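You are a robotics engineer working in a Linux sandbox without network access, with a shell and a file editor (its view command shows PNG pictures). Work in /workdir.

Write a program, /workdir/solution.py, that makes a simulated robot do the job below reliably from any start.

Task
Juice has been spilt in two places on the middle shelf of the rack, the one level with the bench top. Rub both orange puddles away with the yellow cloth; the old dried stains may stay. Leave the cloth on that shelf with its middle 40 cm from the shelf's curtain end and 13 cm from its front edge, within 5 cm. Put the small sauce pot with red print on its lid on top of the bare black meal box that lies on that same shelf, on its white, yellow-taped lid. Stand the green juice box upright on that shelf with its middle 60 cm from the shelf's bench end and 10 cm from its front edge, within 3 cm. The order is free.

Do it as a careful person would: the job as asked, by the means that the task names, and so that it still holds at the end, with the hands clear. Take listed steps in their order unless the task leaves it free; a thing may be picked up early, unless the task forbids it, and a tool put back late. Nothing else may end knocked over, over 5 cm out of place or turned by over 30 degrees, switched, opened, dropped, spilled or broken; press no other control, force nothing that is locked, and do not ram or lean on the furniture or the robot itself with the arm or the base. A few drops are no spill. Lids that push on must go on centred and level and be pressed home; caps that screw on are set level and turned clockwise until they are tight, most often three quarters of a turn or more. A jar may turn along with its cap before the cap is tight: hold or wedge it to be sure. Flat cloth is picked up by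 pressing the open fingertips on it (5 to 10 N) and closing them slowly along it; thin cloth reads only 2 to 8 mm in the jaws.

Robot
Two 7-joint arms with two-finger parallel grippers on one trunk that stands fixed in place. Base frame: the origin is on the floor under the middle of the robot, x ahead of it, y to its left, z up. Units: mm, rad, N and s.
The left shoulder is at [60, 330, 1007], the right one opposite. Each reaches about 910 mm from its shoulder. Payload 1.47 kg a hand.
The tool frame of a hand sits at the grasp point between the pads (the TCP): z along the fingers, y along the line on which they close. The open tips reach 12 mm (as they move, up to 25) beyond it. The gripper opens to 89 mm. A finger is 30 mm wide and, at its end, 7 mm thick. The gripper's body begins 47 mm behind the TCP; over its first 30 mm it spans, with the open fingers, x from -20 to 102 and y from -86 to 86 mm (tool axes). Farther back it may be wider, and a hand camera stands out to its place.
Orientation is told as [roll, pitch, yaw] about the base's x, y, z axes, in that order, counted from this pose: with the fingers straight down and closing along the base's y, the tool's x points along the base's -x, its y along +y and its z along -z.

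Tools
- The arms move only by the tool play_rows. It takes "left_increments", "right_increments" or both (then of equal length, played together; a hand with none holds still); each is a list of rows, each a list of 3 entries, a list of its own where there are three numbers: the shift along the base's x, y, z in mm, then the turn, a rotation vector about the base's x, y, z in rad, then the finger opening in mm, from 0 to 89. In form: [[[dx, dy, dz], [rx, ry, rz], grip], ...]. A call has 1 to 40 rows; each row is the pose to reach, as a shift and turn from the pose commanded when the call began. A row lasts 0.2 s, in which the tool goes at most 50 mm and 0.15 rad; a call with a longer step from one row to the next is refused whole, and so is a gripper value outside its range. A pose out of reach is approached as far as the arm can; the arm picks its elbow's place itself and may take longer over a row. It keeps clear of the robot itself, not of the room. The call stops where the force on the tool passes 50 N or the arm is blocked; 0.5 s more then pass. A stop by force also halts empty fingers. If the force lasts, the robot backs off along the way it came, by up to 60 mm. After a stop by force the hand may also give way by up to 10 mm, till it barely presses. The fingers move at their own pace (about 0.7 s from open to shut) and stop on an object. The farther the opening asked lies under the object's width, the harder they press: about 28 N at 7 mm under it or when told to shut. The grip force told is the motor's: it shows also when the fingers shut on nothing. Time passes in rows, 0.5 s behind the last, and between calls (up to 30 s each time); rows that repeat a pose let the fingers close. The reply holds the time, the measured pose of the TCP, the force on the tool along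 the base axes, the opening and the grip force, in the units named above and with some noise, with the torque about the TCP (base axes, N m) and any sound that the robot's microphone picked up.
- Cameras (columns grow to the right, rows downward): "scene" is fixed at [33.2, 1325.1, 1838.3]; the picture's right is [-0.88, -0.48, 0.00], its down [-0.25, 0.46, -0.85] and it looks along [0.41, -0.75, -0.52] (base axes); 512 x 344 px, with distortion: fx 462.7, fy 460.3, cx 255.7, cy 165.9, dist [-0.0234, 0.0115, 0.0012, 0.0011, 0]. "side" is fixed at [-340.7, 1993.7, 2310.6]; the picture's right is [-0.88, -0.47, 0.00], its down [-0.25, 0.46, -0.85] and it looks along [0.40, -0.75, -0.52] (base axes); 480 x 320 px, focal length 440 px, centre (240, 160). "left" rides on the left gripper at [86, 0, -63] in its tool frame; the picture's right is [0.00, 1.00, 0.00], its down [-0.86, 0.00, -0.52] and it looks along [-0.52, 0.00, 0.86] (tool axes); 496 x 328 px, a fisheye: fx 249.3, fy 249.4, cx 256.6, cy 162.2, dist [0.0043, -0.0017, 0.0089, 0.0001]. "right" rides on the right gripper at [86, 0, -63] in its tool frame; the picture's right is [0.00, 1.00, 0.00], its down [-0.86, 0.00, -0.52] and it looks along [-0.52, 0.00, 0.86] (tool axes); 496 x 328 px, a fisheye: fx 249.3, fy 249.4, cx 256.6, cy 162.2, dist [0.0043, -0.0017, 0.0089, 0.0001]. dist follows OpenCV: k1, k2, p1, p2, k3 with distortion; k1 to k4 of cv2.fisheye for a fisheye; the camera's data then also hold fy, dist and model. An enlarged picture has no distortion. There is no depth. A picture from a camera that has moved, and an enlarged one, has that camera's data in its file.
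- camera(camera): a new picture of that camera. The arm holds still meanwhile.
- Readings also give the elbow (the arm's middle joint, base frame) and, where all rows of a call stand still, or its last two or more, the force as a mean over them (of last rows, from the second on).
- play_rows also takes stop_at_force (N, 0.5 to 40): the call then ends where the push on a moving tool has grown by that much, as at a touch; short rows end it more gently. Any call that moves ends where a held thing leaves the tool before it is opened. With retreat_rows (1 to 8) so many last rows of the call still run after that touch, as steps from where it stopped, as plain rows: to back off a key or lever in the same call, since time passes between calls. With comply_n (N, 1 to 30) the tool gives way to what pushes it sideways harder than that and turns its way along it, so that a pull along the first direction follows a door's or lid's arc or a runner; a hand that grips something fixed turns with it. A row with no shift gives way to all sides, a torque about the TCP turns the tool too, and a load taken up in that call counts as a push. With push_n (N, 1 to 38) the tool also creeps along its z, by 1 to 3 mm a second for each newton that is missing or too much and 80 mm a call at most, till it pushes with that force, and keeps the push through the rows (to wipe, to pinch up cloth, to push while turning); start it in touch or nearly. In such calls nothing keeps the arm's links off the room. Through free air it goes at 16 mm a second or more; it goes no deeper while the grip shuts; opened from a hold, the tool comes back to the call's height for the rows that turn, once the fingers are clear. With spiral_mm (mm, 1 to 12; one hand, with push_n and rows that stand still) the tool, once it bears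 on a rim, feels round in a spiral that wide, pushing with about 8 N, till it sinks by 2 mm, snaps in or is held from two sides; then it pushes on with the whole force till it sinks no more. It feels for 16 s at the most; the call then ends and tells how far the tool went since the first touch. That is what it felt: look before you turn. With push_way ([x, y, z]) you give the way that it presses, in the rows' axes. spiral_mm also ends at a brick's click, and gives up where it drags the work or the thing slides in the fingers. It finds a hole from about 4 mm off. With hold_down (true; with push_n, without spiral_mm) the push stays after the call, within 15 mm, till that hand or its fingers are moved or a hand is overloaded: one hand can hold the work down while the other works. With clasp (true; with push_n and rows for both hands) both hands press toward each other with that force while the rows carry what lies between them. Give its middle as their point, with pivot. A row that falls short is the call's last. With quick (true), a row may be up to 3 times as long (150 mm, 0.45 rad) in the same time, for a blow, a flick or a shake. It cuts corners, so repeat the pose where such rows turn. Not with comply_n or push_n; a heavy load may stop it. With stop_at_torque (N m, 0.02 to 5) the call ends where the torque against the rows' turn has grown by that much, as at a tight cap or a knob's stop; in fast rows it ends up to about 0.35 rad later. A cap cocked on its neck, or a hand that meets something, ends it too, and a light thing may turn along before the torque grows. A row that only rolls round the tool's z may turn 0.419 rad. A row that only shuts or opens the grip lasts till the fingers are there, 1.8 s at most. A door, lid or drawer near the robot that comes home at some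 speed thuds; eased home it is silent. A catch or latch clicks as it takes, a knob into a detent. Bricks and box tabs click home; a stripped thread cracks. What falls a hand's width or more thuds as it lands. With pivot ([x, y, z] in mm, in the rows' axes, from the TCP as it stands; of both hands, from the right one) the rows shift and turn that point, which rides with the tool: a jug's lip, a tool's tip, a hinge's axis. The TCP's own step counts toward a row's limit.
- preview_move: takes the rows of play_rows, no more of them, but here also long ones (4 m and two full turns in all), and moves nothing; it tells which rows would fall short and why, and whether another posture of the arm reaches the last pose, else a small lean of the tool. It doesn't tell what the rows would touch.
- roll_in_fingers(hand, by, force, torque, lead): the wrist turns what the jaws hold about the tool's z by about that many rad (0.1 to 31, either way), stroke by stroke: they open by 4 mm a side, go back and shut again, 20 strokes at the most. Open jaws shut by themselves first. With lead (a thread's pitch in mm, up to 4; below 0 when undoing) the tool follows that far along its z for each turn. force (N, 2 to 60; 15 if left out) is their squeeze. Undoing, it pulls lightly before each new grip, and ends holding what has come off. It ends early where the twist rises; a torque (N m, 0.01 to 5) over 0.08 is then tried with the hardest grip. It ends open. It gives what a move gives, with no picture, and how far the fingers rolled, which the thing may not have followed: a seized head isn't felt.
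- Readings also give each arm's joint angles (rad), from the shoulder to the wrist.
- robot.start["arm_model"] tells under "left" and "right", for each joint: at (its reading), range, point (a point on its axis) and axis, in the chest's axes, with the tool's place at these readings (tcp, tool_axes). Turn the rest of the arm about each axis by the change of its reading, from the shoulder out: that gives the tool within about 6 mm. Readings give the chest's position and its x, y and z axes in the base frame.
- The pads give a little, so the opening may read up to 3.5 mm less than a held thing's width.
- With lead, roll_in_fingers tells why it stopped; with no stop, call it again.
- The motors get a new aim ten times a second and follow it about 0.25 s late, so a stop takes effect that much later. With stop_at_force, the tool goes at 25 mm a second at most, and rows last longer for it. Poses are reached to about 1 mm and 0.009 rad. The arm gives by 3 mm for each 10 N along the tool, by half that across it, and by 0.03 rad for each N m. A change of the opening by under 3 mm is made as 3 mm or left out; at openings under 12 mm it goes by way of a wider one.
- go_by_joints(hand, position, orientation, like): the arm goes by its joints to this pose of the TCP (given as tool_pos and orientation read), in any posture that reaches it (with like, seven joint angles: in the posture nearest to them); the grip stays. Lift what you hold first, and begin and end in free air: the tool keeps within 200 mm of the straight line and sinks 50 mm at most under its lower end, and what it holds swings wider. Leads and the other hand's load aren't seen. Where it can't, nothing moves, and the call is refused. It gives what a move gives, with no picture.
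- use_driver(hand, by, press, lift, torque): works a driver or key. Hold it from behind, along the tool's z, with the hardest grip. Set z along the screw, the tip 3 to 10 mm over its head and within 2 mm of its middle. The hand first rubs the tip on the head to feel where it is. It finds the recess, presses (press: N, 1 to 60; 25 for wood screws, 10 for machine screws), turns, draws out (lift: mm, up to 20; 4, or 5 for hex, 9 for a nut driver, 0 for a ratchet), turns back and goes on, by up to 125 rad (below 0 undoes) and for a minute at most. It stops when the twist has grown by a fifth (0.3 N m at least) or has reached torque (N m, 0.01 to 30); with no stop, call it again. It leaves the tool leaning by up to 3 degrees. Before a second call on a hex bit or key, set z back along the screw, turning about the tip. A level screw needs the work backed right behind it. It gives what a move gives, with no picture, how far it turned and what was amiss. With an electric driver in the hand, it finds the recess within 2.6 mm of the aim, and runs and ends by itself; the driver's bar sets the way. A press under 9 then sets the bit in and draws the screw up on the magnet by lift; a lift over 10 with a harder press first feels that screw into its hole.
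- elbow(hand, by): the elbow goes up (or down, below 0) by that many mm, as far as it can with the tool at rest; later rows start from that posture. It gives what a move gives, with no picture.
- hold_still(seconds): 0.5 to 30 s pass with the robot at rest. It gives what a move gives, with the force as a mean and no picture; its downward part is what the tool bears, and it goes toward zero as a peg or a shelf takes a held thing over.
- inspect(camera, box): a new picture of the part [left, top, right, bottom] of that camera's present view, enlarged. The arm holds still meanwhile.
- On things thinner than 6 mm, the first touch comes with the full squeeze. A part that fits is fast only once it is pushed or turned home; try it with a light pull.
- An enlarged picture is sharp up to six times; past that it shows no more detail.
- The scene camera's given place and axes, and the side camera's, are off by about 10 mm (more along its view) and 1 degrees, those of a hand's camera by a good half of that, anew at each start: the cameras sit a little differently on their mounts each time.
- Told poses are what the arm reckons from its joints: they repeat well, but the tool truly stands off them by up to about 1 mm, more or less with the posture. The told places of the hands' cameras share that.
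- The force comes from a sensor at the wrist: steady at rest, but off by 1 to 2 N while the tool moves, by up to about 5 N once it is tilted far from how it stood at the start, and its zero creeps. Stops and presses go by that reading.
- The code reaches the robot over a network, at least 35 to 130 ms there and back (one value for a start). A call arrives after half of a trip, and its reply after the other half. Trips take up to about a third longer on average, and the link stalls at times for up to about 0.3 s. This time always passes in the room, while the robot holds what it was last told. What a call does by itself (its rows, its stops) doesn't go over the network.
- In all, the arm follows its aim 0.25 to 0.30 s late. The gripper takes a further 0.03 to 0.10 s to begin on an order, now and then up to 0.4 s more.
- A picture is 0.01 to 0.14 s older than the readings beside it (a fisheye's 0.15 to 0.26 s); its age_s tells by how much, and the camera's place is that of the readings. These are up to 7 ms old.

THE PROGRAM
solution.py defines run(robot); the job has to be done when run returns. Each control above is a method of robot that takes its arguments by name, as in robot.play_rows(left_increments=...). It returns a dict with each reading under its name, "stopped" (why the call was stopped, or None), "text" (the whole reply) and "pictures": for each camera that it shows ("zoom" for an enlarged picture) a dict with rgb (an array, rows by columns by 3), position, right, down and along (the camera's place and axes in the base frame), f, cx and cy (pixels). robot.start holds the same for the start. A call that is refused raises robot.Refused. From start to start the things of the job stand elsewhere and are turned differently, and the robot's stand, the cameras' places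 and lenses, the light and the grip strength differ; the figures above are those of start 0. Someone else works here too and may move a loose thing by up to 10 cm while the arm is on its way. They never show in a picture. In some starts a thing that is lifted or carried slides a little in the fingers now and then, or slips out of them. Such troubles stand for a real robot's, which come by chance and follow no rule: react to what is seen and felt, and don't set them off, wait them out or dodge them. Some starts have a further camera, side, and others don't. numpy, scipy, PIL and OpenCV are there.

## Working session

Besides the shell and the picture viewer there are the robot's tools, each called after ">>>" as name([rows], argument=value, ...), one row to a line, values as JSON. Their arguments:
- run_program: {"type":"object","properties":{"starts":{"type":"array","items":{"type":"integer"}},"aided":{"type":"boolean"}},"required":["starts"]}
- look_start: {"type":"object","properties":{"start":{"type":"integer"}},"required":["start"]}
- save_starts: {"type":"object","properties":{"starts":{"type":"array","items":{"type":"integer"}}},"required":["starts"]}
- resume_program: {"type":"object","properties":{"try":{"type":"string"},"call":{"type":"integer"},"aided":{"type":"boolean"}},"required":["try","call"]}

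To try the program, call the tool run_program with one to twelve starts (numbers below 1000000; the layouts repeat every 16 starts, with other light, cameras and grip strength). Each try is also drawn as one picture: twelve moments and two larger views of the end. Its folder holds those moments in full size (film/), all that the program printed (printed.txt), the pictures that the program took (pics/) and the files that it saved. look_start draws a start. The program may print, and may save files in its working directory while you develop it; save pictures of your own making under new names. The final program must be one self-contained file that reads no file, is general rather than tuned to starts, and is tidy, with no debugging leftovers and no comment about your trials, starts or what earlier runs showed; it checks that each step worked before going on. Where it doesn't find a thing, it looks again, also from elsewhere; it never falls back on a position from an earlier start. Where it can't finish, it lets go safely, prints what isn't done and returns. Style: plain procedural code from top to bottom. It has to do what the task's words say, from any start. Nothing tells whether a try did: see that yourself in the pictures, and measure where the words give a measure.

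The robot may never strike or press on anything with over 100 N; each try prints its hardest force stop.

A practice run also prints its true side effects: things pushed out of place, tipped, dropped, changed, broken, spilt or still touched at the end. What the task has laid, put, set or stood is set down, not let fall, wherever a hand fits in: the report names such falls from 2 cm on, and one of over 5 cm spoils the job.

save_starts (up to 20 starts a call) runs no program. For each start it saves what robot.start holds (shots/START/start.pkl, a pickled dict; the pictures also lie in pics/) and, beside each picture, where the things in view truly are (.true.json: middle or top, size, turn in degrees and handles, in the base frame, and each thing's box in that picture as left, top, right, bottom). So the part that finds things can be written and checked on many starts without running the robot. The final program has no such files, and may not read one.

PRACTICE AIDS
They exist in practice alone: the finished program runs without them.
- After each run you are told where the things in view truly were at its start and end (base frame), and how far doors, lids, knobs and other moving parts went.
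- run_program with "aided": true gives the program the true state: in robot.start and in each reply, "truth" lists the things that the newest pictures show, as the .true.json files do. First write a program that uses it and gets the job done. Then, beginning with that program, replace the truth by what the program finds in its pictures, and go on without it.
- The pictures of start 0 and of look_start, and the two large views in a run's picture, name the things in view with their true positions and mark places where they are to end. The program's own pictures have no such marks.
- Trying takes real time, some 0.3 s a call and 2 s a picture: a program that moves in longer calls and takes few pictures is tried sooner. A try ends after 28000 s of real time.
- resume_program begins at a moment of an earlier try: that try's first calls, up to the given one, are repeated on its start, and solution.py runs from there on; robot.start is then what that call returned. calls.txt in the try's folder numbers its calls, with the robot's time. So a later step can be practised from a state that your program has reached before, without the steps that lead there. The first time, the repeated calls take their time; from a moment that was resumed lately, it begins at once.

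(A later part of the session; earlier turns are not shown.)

```bash
cd /workdir && mkdir -p bak/025 && cp -r src bak/025/ && cp solution.py bak/025/solution_final.py && sed -n 1,420p solution.py
```

```text
"""Wipe two puddles off a rack shelf, put a sauce pot on a meal box and stand a juice box on its mark.

The rack is found first. From then on everything is reckoned in the shelf frame (mm):
x runs from the front edge to the back, y from the bench end to the curtain end, z up from the shelf.
"""
import cv2
import numpy as np
from scipy import ndimage
from scipy.spatial.transform import Rotation

HANDS = ("left", "right")
UP = np.array([0.0, 0.0, 1.0])

# The rack.
SHELF_DEPTH, SHELF_LENGTH, SHELF_HEIGHT = 420.0, 1200.0, 909.0
LIP, POST, INSET, HEADROOM, LOWER_SHELF = 35.0, 40.0, 1.5, 400.0, -433.0

# Where the juice box and the cloth are to end.
JUICE_GOAL, CLOTH_GOAL = np.array([100.0, 600.0, 0.0]), np.array([130.0, SHELF_LENGTH - 400.0, 0.0])

# What the program knows: the shelf frame, the cameras' mounts, the things, and what the robot is doing.
state = {}


# ---------------------------------------------------------------- geometry

def rotation(vector):
    """The rotation matrix of a rotation vector."""
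    return cv2.Rodrigues(np.asarray(vector, float))[0]


def rotation_vector(matrix):
    return Rotation.from_matrix(matrix).as_rotvec()


def about_z(angle):
    return rotation([0.0, 0.0, angle])


def yaw_of(axes):
    """The direction, seen from above, of the z axis."""
    return np.arctan2(axes[1, 2], axes[0, 2])


def grid(*axes):
    """All combinations of the axes' values, one to a row."""
    return np.stack(np.meshgrid(*axes, indexing="ij"), -1).reshape(-1, len(axes)).astype(float)


def unit(vectors):
    return vectors / (np.linalg.norm(vectors, axis=-1, keepdims=True) + 1e-9)


# ---------------------------------------------------------------- cameras

def make_view(picture, mount, origin, turn):
    """A picture's camera, corrected by its mount's error, in the frame with that origin and turn."""
    axes = np.array([picture["right"], picture["down"], picture["along"]], float)
    position = np.asarray(picture["position"], float) + mount[:3] @ axes
    return {"rgb": picture["rgb"], "position": (position - origin) @ turn, "axes": rotation(mount[3:]) @ axes @ turn,
            "focal": np.array([picture["f"], picture.get("fy", picture["f"])]),
            "centre": np.array([picture["cx"], picture["cy"]]),
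            "fisheye": picture["dist"] if picture.get("model") == "fisheye" else None}


def fisheye_stretch(view, angle):
    k, square = view["fisheye"], angle * angle
    return 1 + square * (k[0] + square * (k[1] + square * (k[2] + square * k[3])))


def project(view, points):
    """The pixels at which points show."""
    local = (points - view["position"]) @ view["axes"].T
    if view["fisheye"] is None:
        scale = 1 / np.maximum(local[..., 2], 1e-3)
    else:
        radius = np.hypot(local[..., 0], local[..., 1]) + 1e-9
        angle = np.arctan2(radius, local[..., 2])
        scale = angle * fisheye_stretch(view, angle) / radius
    return view["centre"] + view["focal"] * local[..., :2] * scale[..., None]


def rays(view, pixels):
    """The directions in which pixels look."""
    flat = (pixels - view["centre"]) / view["focal"]
    radius = np.linalg.norm(flat, axis=-1, keepdims=True) + 1e-9
    angle = np.arctan(radius)
    if view["fisheye"] is not None:
        for _ in range(8):
            angle = radius / fisheye_stretch(view, angle)
    return np.concatenate([flat / radius * np.sin(angle), np.cos(angle)], -1) @ view["axes"]


def on_level(view, pixels, height):
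    """Where the pixels' rays meet the level plane at that height."""
    ray = rays(view, np.asarray(pixels, float))
    return view["position"] + ray * (height - view["position"][2]) / np.minimum(ray[..., 2:], -1e-3)


def sample(image, pixels):
    """The image's values at the pixels, zero outside."""
    flat = np.clip(pixels.reshape(-1, 2), -1e4, 1e4).astype(np.float32)
    padded = np.resize(flat, (len(flat) // 1024 + 1, 1024, 2))
    values = cv2.remap(image, padded, None, cv2.INTER_LINEAR)
    return values.reshape(-1, *image.shape[2:])[:len(flat)].reshape(pixels.shape[:-1] + image.shape[2:])


def lens_mask(view):
    """True where the picture shows the room, and not the fisheye's dark corners."""
    height, width = view["rgb"].shape[:2]
    columns, lines = np.meshgrid(np.arange(width), np.arange(height))
    inside = (columns > 1) & (lines > 1) & (columns < width - 2) & (lines < height - 2)
    if view["fisheye"] is not None:
        inside &= np.hypot(columns - view["centre"][0], lines - view["centre"][1]) < 1.05 * view["focal"][0]
    return inside


# ---------------------------------------------------------------- finding the rack

def rack_edges():
    """Short pieces of the rack's edges: their middles, directions, and the way to their brighter side."""
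    along, deep = np.array([0.0, 1.0, 0.0]), np.array([1.0, 0.0, 0.0])
    lines = [((INSET, 60, 0), along, SHELF_LENGTH - 120, deep),
             ((INSET, 60, -LIP), along, SHELF_LENGTH - 120, UP),
             ((SHELF_DEPTH - INSET, 60, 0), along, SHELF_LENGTH - 120, -deep),
             ((INSET, 60, LOWER_SHELF), along, SHELF_LENGTH - 120, deep)]
    for end, inward in ((0, along), (SHELF_LENGTH, -along)):
        lines += [((60, end, 0) + INSET * inward, deep, SHELF_DEPTH - 120, inward), ((0, end, -600), UP, 800, inward)]
    pieces = [(np.array(start) + way * step, way, bright) for start, way, length, bright in lines
              for step in np.arange(10, length, 20)]
    return [np.array(column, float) for column in zip(*pieces)]


def brightness(view, blur):
    return cv2.GaussianBlur(np.log(view["rgb"].mean(2, dtype=np.float32) + 8), (0, 0), blur)


def edge_normals(view, middles, ways, bright):
    """Where edge pieces show, and their normals in the picture, toward the brighter side."""
    pixels = project(view, middles)
    normals = unit(project(view, middles + ways) - pixels)[..., ::-1] * [1, -1]
    side = np.sum(normals * (project(view, middles + bright) - pixels), -1, keepdims=True)
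    return pixels, normals * np.sign(side)


def rack_frame(pose):
    """Origin and turn of the shelf frame for a pose: x, y and z of the shelf's centre, and its yaw."""
    turn = about_z(pose[3])
    return pose[:3] - turn @ [SHELF_DEPTH / 2, SHELF_LENGTH / 2, 0], turn


def search_rack(pictures):
    """The rack's rough pose: the one whose edges meet the most contrast in the pictures."""
    middles, ways, bright = rack_edges()
    middles, ways, bright = middles[::3] - [SHELF_DEPTH / 2, SHELF_LENGTH / 2, 0], ways[::3], bright[::3]
    slopes = []
    for _, picture in pictures:
        view = make_view(picture, np.zeros(6), np.zeros(3), np.eye(3))
        level = brightness(view, 2.0)
        slope = np.dstack(np.gradient(level)[::-1])
        slope = slope / (np.linalg.norm(slope, axis=2, keepdims=True) + 0.02)
        clear = ndimage.binary_erosion(lens_mask(view) & (level > np.median(level) - 0.8), iterations=3)
        slopes.append((view, np.float32(slope * clear[..., None])))
    best_score, best = -np.inf, None
    for yaw in np.arange(-0.3, 0.31, 0.025):
        turn = about_z(yaw)
        centres = grid(np.arange(560, 1000, 12), np.arange(-300, 700, 25), [SHELF_HEIGHT])
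        score = np.zeros(len(centres))
        for view, slope in slopes:
            pixels, normals = edge_normals(view, centres[:, None] + middles @ turn.T, ways @ turn.T, bright @ turn.T)
            score += np.sum(np.maximum(np.sum(sample(slope, pixels) * normals, -1), 0) ** 3, 1)
        if score.max() > best_score:
            best_score, best = score.max(), np.append(centres[score.argmax()], yaw)
    return best, best_score / (len(middles) * len(pictures))


def fit_rack(pictures, pose):
    """Fit the rack's pose and both hand cameras' mounts to the edges in the pictures."""
    middles, ways, bright = rack_edges()
    spread = np.array([60, 60, 1, 0.05] + [5, 5, 5, 0.009, 0.009, 0.009] * 2)
    prior = np.concatenate([pose[:2], [SHELF_HEIGHT, pose[3]], np.zeros(12)])
    offsets = np.arange(-24, 24.1, 0.5)

    def views_at(values):
        mounts = dict(zip(HANDS, values[4:].reshape(2, 6)))
        return [make_view(picture, mounts[hand], *rack_frame(values[:4])) for hand, picture in pictures]

    levels = [brightness(view, 0.8) for view in views_at(prior)]
    masks = [np.float32(ndimage.binary_erosion(lens_mask(view) & (level > np.median(level) - 1.1), iterations=2))
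             for view, level in zip(views_at(prior), levels)]
    values = prior.copy()
    for widths in ((7, 6, 5, 4, 3, 2.5), (3, 2, 1.5, 1.2, 1.0)):
        nudged = [views_at(values + 0.01 * step) for step in np.diag(spread)]
        profiles, slopes = [], []
        for index, view in enumerate(views_at(values)):
            pixels, normals = edge_normals(view, middles, ways, bright)
            strip = (project(view, middles[:, None] + ways[:, None] * np.linspace(-8, 8, 5)[:, None])[:, :, None]
                     + offsets[:, None] * normals[:, None, None])
            rise = np.gradient(sample(levels[index], strip).mean(1), offsets, axis=1)
            rise = np.maximum(rise, -0.3 * rise) * (sample(masks[index], strip).min(1) > 0.99)
            peaks = rise * (rise >= ndimage.maximum_filter1d(rise, 5, axis=1))
            shown = sample(masks[index], pixels) > 0.99
            profiles.append(((peaks / (peaks + 0.03)) ** 2)[shown])
            slopes.append(np.stack([np.sum((project(other[index], middles) - pixels) * normals, 1) / 0.01
                                    for other in nudged], 1)[shown])
        profiles, slopes = np.concatenate(profiles), np.concatenate(slopes)
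        change, known = np.zeros(len(values)), (prior - values) / spread
        for width in np.repeat(widths, 6):
            match = profiles * np.exp(-0.5 * ((offsets - (slopes @ change)[:, None]) / width) ** 2)
            total = match.sum(1) + 1e-9
            weight = total / (total + 0.15) / (2 * width ** 2)
            change = np.linalg.solve(slopes.T * weight @ slopes + np.eye(len(values)),
                                     slopes.T * weight @ (match @ offsets / total) + known)
        values = values + change * spread
    return values[:4], dict(zip(HANDS, values[4:].reshape(2, 6))), np.mean(total > 0.1)


# ---------------------------------------------------------------- the arms' shape and kinematics

FINGERS_DOWN = np.diag([-1.0, 1.0, -1.0])

# The elbow's angle with the arm all but stretched. It is not to bend through to the other side.
STRETCHED = 0.45


def tool_axes(yaw, pitch, roll=0.0, camera_ahead=True):
    """Fingers down, swung forward by pitch and sideways by roll, heading along yaw."""
    return (about_z(yaw) @ rotation([0, -pitch, 0]) @ rotation([roll, 0, 0])
            @ about_z(np.pi * camera_ahead) @ FINGERS_DOWN)


def tip_reach(opening):
    """How far the fingertips stand out beyond the TCP."""
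    return np.sqrt(55.0 ** 2 - (opening / 2 - 9) ** 2) - 30


def hand_spheres(opening):
    """Spheres (x, y, z, radius in the tool frame) that cover the fingers, the gripper and its camera."""
    half, tip, shut = opening / 2, tip_reach(opening), 89 - opening
    finger = np.vstack([grid([-12.5, 0, 12.5], [half + 3.5], tip - np.array([3.5, 15, 28, 40]), [3.5]),
                        grid([-7, 7], [half + 8], tip - np.array([17, 32, 46]), [7]),
                        np.linspace([0, half + 14, tip - 50, 10], [0, 78 - 0.3 * shut, -72 + 0.3 * shut, 9], 4),
                        [[0, 62 - 0.15 * shut, -85 + 0.1 * shut, 9]]])
    return np.vstack([finger, finger * [1, -1, 1, 1],
                      grid([-16, 16], [-45, -15, 15, 45], [-56], [8]), grid([0], [-29, 0, 29], [-74], [26]),
                      grid([0], [-22, 22], [-105], [32]), grid([0], [-13, 13], [-140], [38]),
                      grid([-48], [-20, 0, 20], [-98, -117], [13]), grid([0], [0], [-180, -220, -262], [44]),
                      [[55, 0, -120, 9], [72, 0, -108, 9], [95, 0, -87, 21]]])


def placed(spheres, poses):
    """The spheres as they stand at each of these poses, all in one list."""
    centres = np.vstack([position + spheres[:, :3] @ axes.T for position, axes in poses])
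    return np.c_[centres, np.tile(spheres[:, 3], len(poses))]


def forward(hand, joints):
    """The TCP, the tool's axes, and a point and the axis of each joint."""
    model = state["model"][hand]
    turn, shift = state["turn"].T, (state["chest"] - state["origin"]) @ state["turn"]
    points, axes = np.empty((7, 3)), np.empty((7, 3))
    for k, (point, axis, angle) in enumerate(zip(model["point"], model["axis"], joints - model["at"])):
        points[k], axes[k] = turn @ point + shift, turn @ axis
        turn = turn @ rotation(axis * angle)
        shift = points[k] - turn @ point
    return turn @ model["tcp"] + shift, turn @ model["tool_axes"].T, points, axes


def inverse(hand, joints, position, axes, rounds=8):
    """The joints at a pose, reached by the least motion as the arm does it; None if it is out of reach."""
    limits = state["model"][hand]["range"]
    for _ in range(rounds):
        tcp, tool, points, hinges = forward(hand, joints)
        error = np.append((position - tcp) / 300, cv2.Rodrigues(axes @ tool.T)[0])
        if np.abs(error).max() < 1e-3:
            return joints if np.all((joints > limits[:, 0] + 0.04) & (joints < limits[:, 1] - 0.04)) else None
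        jacobian = np.vstack([np.cross(hinges, tcp - points).T / 300, hinges.T])
        step = jacobian.T @ np.linalg.solve(jacobian @ jacobian.T + 1e-4 * np.eye(6), error)
        joints = joints + step * min(1.0, 0.4 / np.abs(step).max())
        joints[3] = max(joints[3], STRETCHED)
    return None


def link_spheres(hand, joints):
    """Spheres that cover the arm from the shoulder to the wrist."""
    _, _, points, hinges = forward(hand, joints)
    shoulder, elbow, wrist = points[0], points[3], points[4]
    forearm = hinges[4] * np.sign(hinges[4] @ (elbow - wrist))
    housing = wrist + 0.6 * (points[6] - wrist - (points[6] - wrist) @ hinges[6] * hinges[6])
    centres = np.vstack([np.linspace(shoulder, elbow, 4), wrist + np.outer([250, 185, 120, 60], forearm),
                         wrist + np.outer([-25, 25], hinges[5]), housing])
    return np.c_[centres, [70, 70, 70, 75, 65, 60, 58, 55, 50, 50, 54]]


def arm_spheres(hand, joints, opening):
    return np.vstack([link_spheres(hand, joints), placed(hand_spheres(opening), [forward(hand, joints)[:2]])])


def load_arm_model(start):
    state["chest"] = np.array(start["chest position"], float)
    state["model"] = {hand: {key: np.array(value, float) for key, value in start["arm_model"][hand].items()}
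                      for hand in HANDS}
    for model in state["model"].values():
        model["axis"] = unit(model["axis"])
        model["range"][3, 0] = STRETCHED - 0.2


# ---------------------------------------------------------------- what stands in the way

# For each thing: the size of the block that holds it, and the radius of that block's upright edges.
SHAPES = {"pot": ([54.0, 54.0, 32.0], 27.0), "meal box": ([171.0, 110.0, 50.0], 25.0),
          "juice": ([38.0, 48.0, 118.0], 3.0), "bag": ([139.0, 209.0, 312.0], 5.0)}


def block(low, high, caution):
    """A solid: middle, axes, half sizes, edge radius, and the distance over which it is to be feared."""
    low, high = np.array(low, float), np.array(high, float)
    return (low + high) / 2, np.eye(3), (high - low) / 2, 0.0, caution


POSTS = [block([x, y, -900], [x + POST, y + POST, 1000], 7.0)
         for x in (0, SHELF_DEPTH - POST) for y in (0, SHELF_LENGTH - POST)]
FURNITURE = {"shelf": block([0, 0, -LIP], [SHELF_DEPTH, SHELF_LENGTH, 0], 1.5),
             "upper shelf": block([0, 0, HEADROOM], [SHELF_DEPTH, SHELF_LENGTH, 1400], 6.0),
             "slip": block([-10, SHELF_LENGTH - 130, HEADROOM - 70], [20, SHELF_LENGTH, 900], 6.0),
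             "wall": block([SHELF_DEPTH + 10, -1000, -900], [1000, 2000, 900], 6.0),
             "bench": block([-280, -1000, -900], [1000, -10, 15], 7.0),
             "bench things": block([-30, -1000, 0], [1000, -30, 300], 7.0),
             "curtain": block([-120, SHELF_LENGTH + 5, -900], [1000, 2000, 900], 7.0),
             **{f"post {k}": post for k, post in enumerate(POSTS)}}


def make_thing(name, position, axes, distance=np.inf):
    """A thing whose foot is at that position, as seen from that distance."""
    size, radius = SHAPES[name]
    return {"position": position, "axes": axes, "size": np.array(size), "radius": radius, "distance": distance}


def middle(thing):
    return thing["position"] + thing["axes"][:, 2] * thing["size"][2] / 2


def standing(axes):
    return axes[2, 2] > 0.8


def solid_of(thing):
    return middle(thing), thing["axes"], thing["size"] / 2, thing["radius"], thing.get("caution", 5.0)


def stacked(solids):
    return [np.array(column, float) for column in zip(*solids)]


def surroundings(hand, without=()):
    """All that this hand's arm has to keep clear of: the furniture, the things and the other arm at rest."""
    other = HANDS[hand == "left"]
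    joints = state["rest"][other]
    arm = np.vstack([link_spheres(other, joints)[[3, 5, 7, 10]], np.append(forward(other, joints)[0] + 60 * UP, 100)])
    return stacked([solid for name, solid in FURNITURE.items() if name not in without]
                   + [solid_of(thing) for name, thing in state["things"].items() if name not in without]
                   + [(sphere[:3], np.eye(3), np.full(3, sphere[3]), sphere[3], 8.0) for sphere in arm])


def gaps(spheres, solids):
    """The distance from each sphere to each solid, below zero where they overlap."""
    middles, axes, halves, radii, _ = solids
    local = spheres[..., :3] @ np.hstack(axes) - np.einsum("mi,mij->mj", middles, axes).ravel()
    x, y, z = (np.abs(local[..., k::3]) - halves[:, k] for k in range(3))
    x, y = x + radii, y + radii
    side = np.hypot(np.maximum(x, 0), np.maximum(y, 0)) + np.minimum(np.maximum(x, y), 0) - radii
    return np.hypot(np.maximum(side, 0), np.maximum(z, 0)) + np.minimum(np.maximum(side, z), 0) - spheres[..., 3:]


def risk(spheres, solids):
    """Near 0 with room all round, 1 or more where the spheres touch a solid."""
    nearest = gaps(spheres, solids).reshape(-1, len(solids[0])).min(0)
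    return np.exp(np.minimum(-nearest / solids[4], 10)).sum()


def unblocked(eye, points, without):
    """Which points no thing hides from an eye."""
    clear = np.ones(points.shape[:-1], bool)
    for name, thing in state["things"].items():
        if name not in (without, "cloth"):
            way = (points - eye) @ thing["axes"] + 1e-6
            through, reach = (middle(thing) - eye) @ thing["axes"] / way, np.abs(thing["size"] / 2 / way)
            enter, leave = (through - reach).max(-1), (through + reach).min(-1)
            clear &= (enter > leave) | (enter > 0.995) | (leave < 0)
    return clear


def in_sight(view, points, without):
    """How freely the camera sees each point past the robot and the other things, from 0 to 1."""
    return sample(view["free"], project(view, points)) * unblocked(view["position"], points, without)


# ---------------------------------------------------------------- finding the things

def ramp(values, low, high):
    return np.float32(np.clip((values - low) / (high - low), 0, 1))


def circle(radius, height, count=16):
    angles = np.arange(count) * 2 * np.pi / count
    return np.c_[radius * np.cos(angles), radius * np.sin(angles), np.full(count, float(height))]


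def paint_spheres(view, spheres, mask):
    """Mark in the mask where the spheres show."""
    offsets = spheres[:, :3] - view["position"]
    distance = np.linalg.norm(offsets, axis=1)
    ahead = (offsets @ view["axes"][2] > 0.35 * distance) & (distance > spheres[:, 3] + 20)
    for sphere, sight in zip(spheres[ahead], offsets[ahead]):
        across = unit(np.cross(sight, view["axes"][0]))
        ring = circle(sphere[3] + 4, 0, 12)[:, :2] @ [across, unit(np.cross(sight, across))]
        cv2.fillConvexPoly(mask, cv2.convexHull(np.int32(project(view, sphere[:3] + ring).round())), 1)


def add_colours(view, robot_spheres):
```

```bash
cd /workdir && sed -n 420,900p solution.py
```

```text
def add_colours(view, robot_spheres):
    """Add to a view how well each pixel fits each colour, and which pixels show more than the robot."""
    hidden = np.uint8(~lens_mask(view))
    posts = grid([POST / 2], [POST / 2, SHELF_LENGTH - POST / 2], np.arange(0, HEADROOM, 20), [0.6 * POST])
    paint_spheres(view, np.vstack([robot_spheres, posts]), hidden)
    view["free"] = np.float32(1 - hidden)
    logs = np.log(cv2.GaussianBlur(view["rgb"].astype(np.float32), (0, 0), 0.9) + 4)
    tones = np.dstack([logs[..., 0] - logs[..., 1], logs[..., 1] - logs[..., 2], logs.mean(2)])
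    pixels = project(view, grid(np.arange(10, SHELF_DEPTH, 10), np.arange(10, SHELF_LENGTH, 10), [0]))
    shelf = sample(tones, pixels)[sample(view["free"], pixels) > 0.99]
    grey = shelf[(np.abs(shelf[:, 0]) < 0.25) & (np.abs(shelf[:, 1] + 0.08) < 0.25)]
    view["tones"] = tones - (np.median(grey, 0) if len(grey) > 30 else np.median(tones[hidden == 0], 0))
    warm, yellow, light = view["tones"].transpose(2, 0, 1)
    light = light - np.clip(cv2.GaussianBlur(light, (0, 0), 12), -0.4, 0)
    slope = np.linalg.norm(np.gradient(cv2.GaussianBlur(tones, (0, 0), 0.8) * [1.5, 1.5, 1], axis=(0, 1)), axis=(0, 3))
    red = ramp(warm - 0.9 * np.maximum(yellow - 0.05, 0), 0.05, 0.2)
    green = ramp(-warm + 0.3 * np.minimum(yellow, 0.5), 0.15, 0.35) * ramp(yellow, -0.05, 0.1)
    cloth = ramp(yellow - 3.5 * np.abs(warm - 0.1), 0.9, 1.3)
    fabric = cv2.dilate(cv2.erode(ramp(yellow - 6 * warm, 0.5, 0.9) * cloth, np.ones((5, 5))), np.ones((13, 13)))
    amber = ramp(yellow, 0.45, 0.8) * ramp(warm - 0.085 * yellow, -0.04, 0.03) * (1 - fabric)
    view["colours"] = {
        "red": red, "green": green, "amber": amber, "cloth": cloth,
        "print": red * ramp(light, -0.95, -0.55),
        "carton": np.maximum(green, red),
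        "white": ramp(np.hypot(warm, 0.8 * (yellow - 0.05)), 0.2, 0.09) * ramp(light, -0.65, -0.3),
        "brown": ramp(warm, 0.07, 0.14) * ramp(yellow, 0.17, 0.27) * ramp(yellow, 0.8, 0.6),
        "edge": cv2.dilate(ramp(slope, 0.012, 0.035), np.ones((3, 3)))}
    return view


def patch(colour, points, *normals):
    """Points that show a colour (or with "not", any other) when the camera lies on the side of all normals."""
    return colour, points, [np.broadcast_to(normal, points.shape) for normal in normals]


def mirrored(points):
    """The points and their mirror images across the thing's two upright middle planes."""
    return np.vstack([points * [x, y, 1] for x in (1, -1) for y in (1, -1)])


def outward(points, axis):
    return np.sign(points) * np.eye(3)[axis]


def pot_looks():
    wall = np.vstack([circle(19.5, 5), circle(20.5, 11)])
    return [patch("print", np.vstack([circle(2, 32, 4), circle(5, 32, 8)]), UP),
            patch("white", np.vstack([circle(15, 32), circle(22, 32)]), UP),
            patch("not carton", np.vstack([circle(13, 32), circle(21, 32)]), UP),
            patch("red", wall, unit(wall * [1, 1, 0]) - 0.55 * UP)]


def meal_box_looks():
    lengthwise = np.linspace(5, 51, 5)
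    beyond = mirrored(grid([2, 6], [58, 62], [50]))
    rim = np.vstack([grid([20, 38, 56], [54], [48]), [[77, 46, 48]], grid([85], [8, 24], [48])])
    return [patch("amber", mirrored(grid([2, 6], lengthwise, [50])), UP),
            patch("amber", mirrored(grid([2, 6], [48, 52], [50])), UP),
            patch("not amber", np.vstack([mirrored(grid([12], lengthwise, [50])), beyond]), UP),
            patch("white", grid([22, 48, 72], [-38, -18, 18, 38], [50]), UP),
            patch("white", grid([-22, -48, -72], [-38, -18, 18, 38], [50]), UP),
            patch("edge", mirrored(rim), UP)]


def juice_looks():
    x, y, top = 17.0, 21.0, 105.0
    face = mirrored(grid([x], [y - 7, y - 3], [10, 22, 34, 46, 76, top - 3]))
    side = mirrored(grid([3, x - 5], [y], [30, 45, 60, 75]))
    beside = mirrored(grid([x], [y + 3], [10, 30, 50, 70, 85]))
    below = mirrored(grid([x], [4, 12, y - 3], [-5]))
    rim = mirrored(np.vstack([grid([x + 3], [14, y - 3], [top]), grid([3, 9, x - 3], [y + 4], [top])]))
    return [patch("amber", np.vstack([circle(4, 118, 4), circle(10.5, 118, 12)]), UP),
            patch("carton", face, outward(face, 0)),
            patch("green", mirrored(grid([x - 6, x - 3], [y - 6, y - 3], [top])), UP),
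            patch("not carton", np.vstack([side, beside, below]),
                  np.vstack([outward(side, 1), outward(beside, 0), outward(below, 0)])),
            patch("not carton", rim, UP, -np.sign(rim) * (np.abs(rim) > [x, y, top]))]


def fallen_juice_looks():
    x, y, top = 17.0, 21.0, 105.0
    face = mirrored(grid([x], [y - 7, y - 3], [10, 22, 34, 46, 76, top - 3]))
    side, flap = mirrored(grid([3, x - 5], [y], [15, 30, 45, 60, 75])), mirrored(grid([2, 7], [y], [top - 6]))
    ends = mirrored(grid([x - 4], [y - 7, y - 4], [0, top]))
    beside = mirrored(grid([x + 2], [y + 4], [10, 30, 50, 70, 85]))
    cap, corners = circle(10, 115, 12), mirrored(grid([x + 3], [y + 3], [-3, top + 4]))
    return [patch("amber", cap, unit(cap * [1, 1, 0]) + 0.4 * UP),
            patch("carton", np.vstack([face, flap, ends]),
                  np.vstack([outward(face, 0), outward(flap, 1), outward(ends - 50 * UP, 2)])),
            patch("edge", np.vstack([face, side]), np.vstack([outward(face, 0), outward(side, 1)])),
            patch("not carton", np.vstack([side, beside]), np.vstack([outward(side, 1), outward(beside, 0)])),
            patch("not carton", corners, outward(corners, 0))]


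def held_juice_looks():
    inside = mirrored(np.vstack([grid([15.5, 16.5], [15, 19], [105]), grid([10, 14], [20, 21], [105])]))
    outside = mirrored(np.vstack([grid([18.5, 19.5, 21], [12, 18], [105]), grid([8, 14], [23.5, 25], [105])]))
    return [patch("amber", np.vstack([circle(radius, 117) for radius in (10, 12, 13)]), UP),
            patch("not amber", np.vstack([circle(radius, 117) for radius in (14.5, 15.5, 17.5)]), UP),
            patch("green", inside, UP), patch("not green", outside, UP)]


def bag_looks():
    x, y = 67.0, 101.0
    face = mirrored(grid([x], [20, 60, y - 10], [8, 30, 60]))
    side = mirrored(grid([15, x - 15], [y], [8, 30, 60]))
    around = mirrored(np.vstack([grid([x + 6], [20, 60, y - 8], [0]), grid([15, x - 15], [y + 6], [0])]))
    beside = mirrored(grid([x], [y + 7], [8, 30, 60]))
    return [patch("brown", np.vstack([face, side]), np.vstack([outward(face, 0), outward(side, 1)])),
            patch("not brown", around, np.sign(around) * (np.abs(around) > [x, y, 1])),
            patch("not brown", beside, outward(beside, 0), -outward(beside, 1))]


LOOKS = {"meal box": meal_box_looks(), "juice": juice_looks(), "pot": pot_looks(), "bag": bag_looks()}
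FALLEN_LOOKS, HELD_LOOKS = fallen_juice_looks(), held_juice_looks()

# The poses to try for each thing: the colour that points to it, that colour's height, the spacing and the turns.
SEARCH = {"meal box": ("amber", 50, 7.0, np.arange(0, np.pi, np.pi / 16)),
          "juice": ("amber", 118, 6.0, np.arange(0, np.pi, np.pi / 8)),
          "pot": ("print", 32, 4.0, np.zeros(1)),
          "bag": ("brown", 20, 20.0, np.arange(0, np.pi, np.pi / 12))}

# The juice box fallen on a wide face or a narrow one: the height of its axis, and its axes with the cap toward x.
FALLEN = [(18.0, rotation([0, np.pi / 2, 0])), (22.0, rotation([0, np.pi / 2, 0]) @ about_z(np.pi / 2))]


def likeness(view, name, positions, turns, patches=None):
    """How well the thing in each of these poses agrees with the view, and how much of it is in sight."""
    patches = patches or (LOOKS[name] if standing(turns[0]) else FALLEN_LOOKS)
    points = np.vstack([part[1] for part in patches])
    world = positions[:, None] + points @ turns.transpose(0, 2, 1)
    pixels, free = project(view, world), in_sight(view, world, name)
    sight = unit(np.einsum("nij,ni->nj", turns, view["position"] - positions)[:, None] - points)
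    logs, shown, first = 0.0, 0.0, 0
    for colour, part, normals in patches:
        span = slice(first, first + len(part))
        facing = np.prod([ramp(np.sum(sight[:, span] * normal, -1), 0.0, 0.15) for normal in normals], 0)
        weight, doubt = facing * free[:, span], 0.03 * len(part)
        value = sample(view["colours"][colour.split()[-1]], pixels[:, span])
        value = 1 - value if colour.startswith("not") else value
        unseen = 0.6 if first else 0.1
        logs = logs + np.log((np.sum(weight * value, 1) + doubt * unseen) / (np.sum(weight, 1) + doubt) + 0.01)
        shown = shown + (np.sum(weight, 1) + doubt) / (np.sum(facing, 1) + doubt)
        first += len(part)
    return np.exp(logs / len(patches)), shown / len(patches)


def refine(view, name, positions, turns):
    """From these poses on, the one that fits best: (likeness, part in sight, position of the foot, axes)."""
    _, _, spacing, yaws = SEARCH[name]
    nudges = grid([-spacing, 0, spacing], [-spacing, 0, spacing], [0], [-0.2, 0, 0.2] if len(yaws) > 1 else [0])
    for scale, keep in ((0.7, 8), (0.5, 6), (0.35, 4), (0.25, 2), (0.15, 2), (0.1, 1), (0.0, 1)):
        scores, shown = likeness(view, name, positions, turns)
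        best = np.argsort(-scores * shown ** 0.15)[:keep]
        fit = scores[best[0]], shown[best[0]], positions[best[0]], turns[best[0]]
        spins = Rotation.from_rotvec(np.outer(scale * nudges[:, 3], UP)).as_matrix()
        positions = (positions[best, None] + scale * nudges[:, :3]).reshape(-1, 3)
        turns = (spins @ turns[best, None]).reshape(-1, 3, 3)
    return fit


def spots_of(view, colour, height, spacing, most):
    """The places over the shelf, at that height, where the view shows most of a colour."""
    lines, columns = np.nonzero(view["colours"][colour] * view["free"] > 0.5)
    spots = on_level(view, np.c_[columns, lines], height)[:, :2]
    spots = spots[np.all((spots > -10) & (spots < [SHELF_DEPTH, SHELF_LENGTH]), 1)]
    spots, counts = np.unique((spots / spacing).round(), axis=0, return_counts=True)
    return spacing * spots[np.argsort(-counts)[:most]]


def search(view, name, level=0.0):
    """The best fit in the whole view of the thing standing at that level, as a list of one or none."""
    colour, height, spacing, yaws = SEARCH[name]
    spots = spots_of(view, colour, level + height, spacing, 400)
    positions = np.repeat(np.c_[spots, np.full(len(spots), level)], len(yaws), 0)
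    turns = np.tile([about_z(yaw) for yaw in yaws], (len(spots), 1, 1))
    return [refine(view, name, positions, turns)] if len(spots) else []


def search_fallen(view):
    """The best fits of the juice box lying on the shelf."""
    fits = []
    for height, axes in FALLEN:
        spots = spots_of(view, "green", 25, 10.0, 80)
        turns = np.tile([about_z(yaw) @ axes for yaw in np.arange(0, 2 * np.pi, np.pi / 12)], (len(spots), 1, 1))
        middles = np.repeat(np.c_[spots, np.full(len(spots), height)], 24, 0)
        fits += [refine(view, "juice", middles - 55 * turns[:, :, 2], turns)] if len(spots) else []
    return fits


# ---------------------------------------------------------------- keeping track of the shelf

CELL = 4.0
CELLS = grid(np.arange(0, SHELF_DEPTH, CELL), np.arange(0, SHELF_LENGTH, CELL), [0]).reshape(
    int(SHELF_DEPTH / CELL), -1, 3) + [CELL / 2, CELL / 2, 0]

# The likeness from which on a fit counts as the thing.
SURE, SURE_FALLEN = {"meal box": 0.77, "juice": 0.7, "pot": 0.7, "bag": 0.905}, 0.8


def disc(radius):
    return cv2.getStructuringElement(cv2.MORPH_ELLIPSE, (2 * radius + 1, 2 * radius + 1))


def blobs(mask, least):
    """The connected parts of a mask of cells that cover at least so many square mm, the largest first."""
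    labels, count = ndimage.label(mask)
    parts = [labels == label for label in range(1, count + 1)]
    return sorted((part for part in parts if part.sum() * CELL ** 2 >= least), key=np.sum, reverse=True)


def margin_on(thing, position):
    """How far inside the thing's outline a position lies."""
    beyond = np.abs((position - thing["position"]) @ thing["axes"])[:2] - thing["size"][:2] / 2 + thing["radius"]
    return thing["radius"] - np.linalg.norm(np.maximum(beyond, 0)) - min(beyond.max(), 0)


def has_room(name, position, axes):
    """False if a thing in that pose would fall off the front edge or sit in another one."""
    centre = np.append(middle(make_thing(name, position, axes)), 0)[None]
    return centre[0, 0] > 12 and all(gaps(centre, stacked([solid_of(thing)])) > 10
                                     for other, thing in state["things"].items() if other not in (name, "cloth"))


def best_fit(view, name):
    """The best fit of a thing: on the shelf, the pot also on the meal box, a lost juice box also lying."""
    fits, box = search(view, name), state["things"].get("meal box")
    if name == "pot" and box:
        fits += [fit for fit in search(view, name, box["size"][2]) if margin_on(box, fit[2]) > 0]
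    fits = [fit for fit in fits if fit[0] > SURE[name]]
    if name == "juice" and not fits and name in state["doubted"]:
        fits = [fit for fit in search_fallen(view) if fit[0] > SURE_FALLEN]
    return max((fit for fit in fits if has_room(name, *fit[2:])), key=lambda fit: fit[0], default=None)


def notice_thing(view, name):
    """Keep, correct or forget what is known of a thing. True if the view shows it."""
    known, needed, stays = state["things"].get(name), SURE[name], False
    behind_pot = name == "meal box" and state["held"] and state["held"][0] == "pot"
    least_shown = 0.9 if name == "bag" else 0.45 if behind_pot else 0.78
    if known:
        pose, sure = (known["position"][None], known["axes"][None]), needed if standing(known["axes"]) else SURE_FALLEN
        score, shown, position, axes = refine(view, name, *pose)
        shift, distance = np.linalg.norm(position - known["position"]), np.linalg.norm(position - view["position"])
        stays = score > 0.88 * sure and shift < 12
        if stays and score > sure:
            if shown > least_shown and (distance / shown < 1.25 * known["distance"] or shift > 0.03 * distance):
                state["things"][name] = make_thing(name, position, axes, distance / shown)
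            return True
        (score_there,), (shown_there,) = likeness(view, name, *pose)
        needed = max(needed + 0.08 * (shown_there < least_shown), score_there + 0.08)
        if score < 0.8 * sure and shown_there > least_shown and distance < 8 * known["size"].max():
            del state["things"][name]
            state["doubted"].add(name)
    fit = best_fit(view, name)
    if fit is None:
        return stays
    score, shown, position, axes = fit
    leap = np.linalg.norm(position - state["last"].get(name, position)) > 150
    if score < max(needed, SURE[name] + 0.08 * leap) or shown < least_shown:
        return stays
    state["things"][name] = make_thing(name, position, axes, np.linalg.norm(position - view["position"]) / shown)
    return True


def seems_moved(view, name):
    """For a thing that is only partly in sight: True if its place looks bare, or a part of it shows near by."""
    known = state["things"][name]
    pose = known["position"][None], known["axes"][None]
    score, (shown_there,) = refine(view, name, *pose)[0], likeness(view, name, *pose)[1]
    return score < 0.62 and shown_there > 0.25 or any(
        rival > max(0.62, score + 0.1) and shown > 0.25 and 20 < np.linalg.norm(position - known["position"]) < 130
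        for rival, shown, position, _ in search(view, name))


def notice_lean(view, tcp, tool):
    """Correct the hold on the juice box if its top, close under the camera, has swung about the jaws' line."""
    juice = state["things"]["juice"]
    cap = juice["position"] + 110 * juice["axes"][:, 2]
    if unit(view["position"] - cap) @ juice["axes"][:, 2] < 0.85:
        return
    view, level = {**view, "free": np.float32(lens_mask(view))}, about_z(yaw_of(tool))
    best = np.array([0, 0, -12, 0.0])
    for steps, counts in (([3, 2, 4, 0.1], [4, 1, 4, 5]), ([1, 1, 1.5, 0.04], [2, 1, 2, 3]),
                          ([0.5, 0.5, 0.7, 0.02], [2, 1, 2, 3])):
        trials = best + steps * grid(*[np.arange(-count, count + 1) for count in counts])
        turns = Rotation.from_rotvec(np.outer(trials[:, 3], level[:, 1])).as_matrix() @ juice["axes"]
        feet = cap + trials[:, :3] @ level.T - 110 * turns[:, :, 2]
        scores = likeness(view, "juice", feet, turns, HELD_LOOKS)[0]
        best, foot, axes = trials[scores.argmax()], feet[scores.argmax()], turns[scores.argmax()]
    if scores.max() > 0.7 and abs(best[3]) > 0.15:
        state["things"]["juice"] = make_thing("juice", foot, axes)
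        state["held"] = "juice", (foot - tcp) @ tool, tool.T @ axes


def notice_cloth(view):
    """Take the cloth's place and outline from a view that shows all of it. True if this one does."""
    points = CELLS + [0, 0, 16]
    clear = in_sight(view, points, "cloth") > 0.5
    yellow = np.uint8((sample(view["colours"]["cloth"], project(view, points)) > 0.5) & clear)
    yellow = cv2.morphologyEx(cv2.morphologyEx(yellow, cv2.MORPH_OPEN, disc(1)), cv2.MORPH_CLOSE, disc(3))
    for part in blobs(ndimage.binary_fill_holes(yellow), 7000)[:1]:
        border = ndimage.binary_dilation(part, iterations=2) & ~part
        centre = points[part].mean(0) * [1, 1, 0]
        distance = np.linalg.norm(centre - view["position"])
        if clear[border].mean() > 0.85 and np.linalg.norm((centre - view["position"])[:2]) < 0.85 * view["position"][2]:
            _, size, angle = cv2.minAreaRect(np.float32(points[part][:, :2]))
            state["things"]["cloth"] = {"position": centre, "axes": about_z(np.radians(angle)), "radius": 20.0,
                                        "size": np.append(size, 28), "distance": distance, "caution": 3.0}
            return True
    return False


def wet_cells(view):
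    """Which cells of the shelf are bare in this view, and which of those are orange."""
    pixels = project(view, CELLS)
    warm, yellow, light = sample(view["tones"], pixels).transpose(2, 0, 1)
    bare = (in_sight(view, CELLS, "cloth") > 0.99) & (np.linalg.norm(CELLS - view["position"], axis=2) < 560)
    bare &= ~cv2.dilate(np.uint8((yellow > 0.75) | (warm < -0.4)), disc(2)).astype(bool)
    bare = ndimage.binary_erosion(bare, iterations=2)
    if not bare.any():
        return bare, bare
    maps = np.dstack([warm, yellow, light])
    weight = np.float32(bare & (warm + yellow < 0.15))
    for _ in range(3):
        local = (cv2.GaussianBlur(maps * weight[..., None], (0, 0), 9)
                 / (cv2.GaussianBlur(weight, (0, 0), 9)[..., None] + 1e-6))
        warmer, yellower, lighter = (maps - local).transpose(2, 0, 1)
        weight = np.float32(bare & (np.abs(warmer + yellower) < 0.12))
    dried = cv2.dilate(np.uint8((warmer + yellower > 0.25) & (lighter < -0.45)), disc(3)).astype(bool)
    return bare, bare & ~dried & (warmer + yellower > 0.17) & (warmer > 0.25 * yellower) & (lighter > -0.35)


# ---------------------------------------------------------------- planning

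# A way or a grasp whose cost passes this is too tight to be tried.
TOO_RISKY = 1.2
REACH, WRIST_BACK, WRIST_OFFSET = 907.0, 247.0, 76.0


def reading(hand, name):
    return np.array(state["reading"][f"{hand}_{name}"], float)


def tool_pose(hand):
    axes = Rotation.from_euler("xyz", reading(hand, "orientation")).as_matrix() @ FINGERS_DOWN
    return (reading(hand, "tool_pos") - state["origin"]) @ state["turn"], state["turn"].T @ axes


def shifted(pose, shift):
    return pose[0] + shift, pose[1]


def through(corners, stride=30.0):
    """Evenly spaced poses from the first corner, which is left out, through the others."""
    poses = []
    for (start, start_axes), (end, end_axes) in zip(corners, corners[1:]):
        turn = rotation_vector(end_axes @ start_axes.T)
        count = int(np.ceil(max(np.linalg.norm(end - start) / stride, np.linalg.norm(turn) / 0.1, 0.01)))
        poses += [(start + part * (end - start), rotation(part * turn) @ start_axes)
                  for part in np.arange(1, count + 1) / count]
    return poses


def follow(hand, joints, poses, solids, rounds=8):
    """The arm through these poses: the risk for its links and joints, and its last posture."""
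    postures = []
    for pose in poses:
        joints = inverse(hand, joints, *pose, rounds)
        if joints is None:
            return np.inf, None
        postures.append(joints)
    limits = state["model"][hand]["range"]
    play = np.minimum(postures - limits[:, 0], limits[:, 1] - postures).min(0)
    spheres = np.vstack([link_spheres(hand, posture) for posture in postures])
    return risk(spheres, solids) + np.exp(-play / 0.15).sum(), joints


def detours(start, goal, front):
    """Ways from start to goal as lists of corners: straight, above, round the front, aside, in a step, at random."""
    (here, here_axes), (there, there_axes) = start, goal
    ways = [[]]
    for depth in (SHELF_DEPTH, min(here[0], there[0]), front):
        for rise in (0, 20, 50, 90, 140, 200):
            height = min(here[2], there[2]) + rise
            ways.append([(np.array([min(x, depth), y, max(z, height)]), axes) for (x, y, z), axes in (start, goal)])
    for depth, aside in grid([min(here[0], there[0]), front], [-150, -100, -50, 50, 100, 150]):
        ways.append([(here + [0, aside, 0], here_axes), (np.array([depth, here[1] + aside, here[2]]), here_axes),
                     (np.array([depth, there[1], there[2]]), there_axes)])
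    for part in np.arange(0.2, 0.85, 0.1):
        x, y, _ = here + part * (there - here)
        ways.append([(np.array([x, y, z]), there_axes) for z in (here[2], there[2])])
    chance, turn = np.random.default_rng(0), rotation_vector(there_axes @ here_axes.T)
    for _ in range(50):
        parts = np.sort(chance.random(chance.integers(1, 3)))
        points = here + np.outer(parts, there - here) + chance.normal(0, 60, (len(parts), 3)) + 40 * UP
        ways.append([(np.maximum(point, [front, 0, min(here[2], there[2])]), rotation(part * turn) @ here_axes)
                     for part, point in zip(parts, points)])
    return [[start, *way, goal] for way in ways]


def stepped(corners, before):
    """A rising way made level, but for one step up that lies so far before its end."""
    points = np.array([position for position, _ in corners])
    gone = np.append(0, np.cumsum(np.linalg.norm(np.diff(points[:, :2], axis=0), axis=1)))
    count = max(np.sum(gone < gone[-1] - before), 1)
    step = [np.interp(gone[-1] - before, gone, points[:, k]) for k in (0, 1)], corners[count][1]
    return [(np.append(position[:2], points[0 if k <= count else -1, 2]), axes)
            for k, (position, axes) in enumerate(corners[:count] + [step, step] + corners[count:])]


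def route(hand, joints, start, goal, body, solids):
    """The cheapest way to a pose: (cost, corners, last posture). A load stays low and over the shelf."""
    ways, floor = [], risk(placed(body, [start, goal]), solids)
    candidates = detours(start, goal, 50.0 if state["held"] else -80.0)
    if state["held"] and goal[0][2] > start[0][2] + 25:
        candidates += [stepped(corners, before) for corners in candidates for before in (115, 140, 170, 1000)]
    for corners in candidates:
        points = np.array([corner[0] for corner in corners])
        heights = (points[1:, 2] + points[:-1, 2]) / 2 - points[:, 2].min()
        fares = 0.0003 + 0.00002 * heights * bool(state["held"])
        ways.append((np.linalg.norm(np.diff(points, axis=0), axis=1) @ fares, corners))
    best = (np.inf, None, None)
    for cost, corners in sorted(ways, key=lambda way: way[0]):
        if cost > best[0] - 0.02:
            break
        cost += max(risk(placed(body, through(corners, 15.0)), solids) - floor, 0)
        if cost < min(best[0] - 0.02, TOO_RISKY):
            links, last = follow(hand, joints, through(corners), solids)
            best = min(best, (cost + links, corners, last), key=lambda way: way[0])
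    return best


def option(hand, corners, body, solids, cost, **more):
    """A way to do a step: the hand comes to the first corner by any route and passes straight through the rest."""
    poses = corners[:1] + through(corners, 25.0)
    return {"hand": hand, "corners": corners, "poses": poses, "body": body, "solids": solids,
            "cost": cost + risk(placed(body, poses), solids), **more}


def in_reach(choice, joints):
    """What it costs the arm to take the option's poses, coming from about that posture."""
    return follow(choice["hand"], joints, choice["poses"], choice["solids"], 30)[0]


def best_option(options, sequel=None):
    """The cheapest option with its route, or None. The sequel tells the cost of what is to come after it."""
    best, routed = {"total": TOO_RISKY + 0.5}, 0
    for choice in sorted(options, key=lambda choice: choice["cost"]):
        hand = choice["hand"]
        if choice["cost"] > min(best["total"] - 0.1, TOO_RISKY) or routed >= (6 if "way" in best else 25):
            break
        joints = reading(hand, "joint angles")
        strain = in_reach(choice, joints)
        after = sequel(choice) if sequel and choice["cost"] + strain < TOO_RISKY else 0.0
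        if choice["cost"] + strain > TOO_RISKY or choice["cost"] + strain + after > best["total"] - 0.1:
            continue
        routed += 1
        cost, way, joints = route(hand, joints, tool_pose(hand), choice["corners"][0], choice["body"], choice["solids"])
        if cost < TOO_RISKY:
            total = choice["cost"] + cost + after + follow(hand, joints, choice["poses"], choice["solids"])[0]
            best = min(best, {**choice, "way": way, "total": total}, key=lambda plan: plan["total"])
    return best if "way" in best else None


def shoulder(hand):
    return (state["chest"] + state["model"][hand]["point"][0] - state["origin"]) @ state["turn"]


def heading(hand, point):
    """The direction and the distance from the shoulder to a point."""
    offset = point - shoulder(hand)
    return np.arctan2(offset[1], offset[0]), np.linalg.norm(offset)


def within_reach(hand, pose):
    """A quick test: the wrist, which circles the tool's axis, must come within the arm's length."""
    x, y, z = (shoulder(hand) - pose[0]) @ pose[1]
    return np.hypot(np.hypot(x, y) - WRIST_OFFSET, z + WRIST_BACK) < REACH - np.hypot(WRIST_OFFSET, WRIST_BACK)
```

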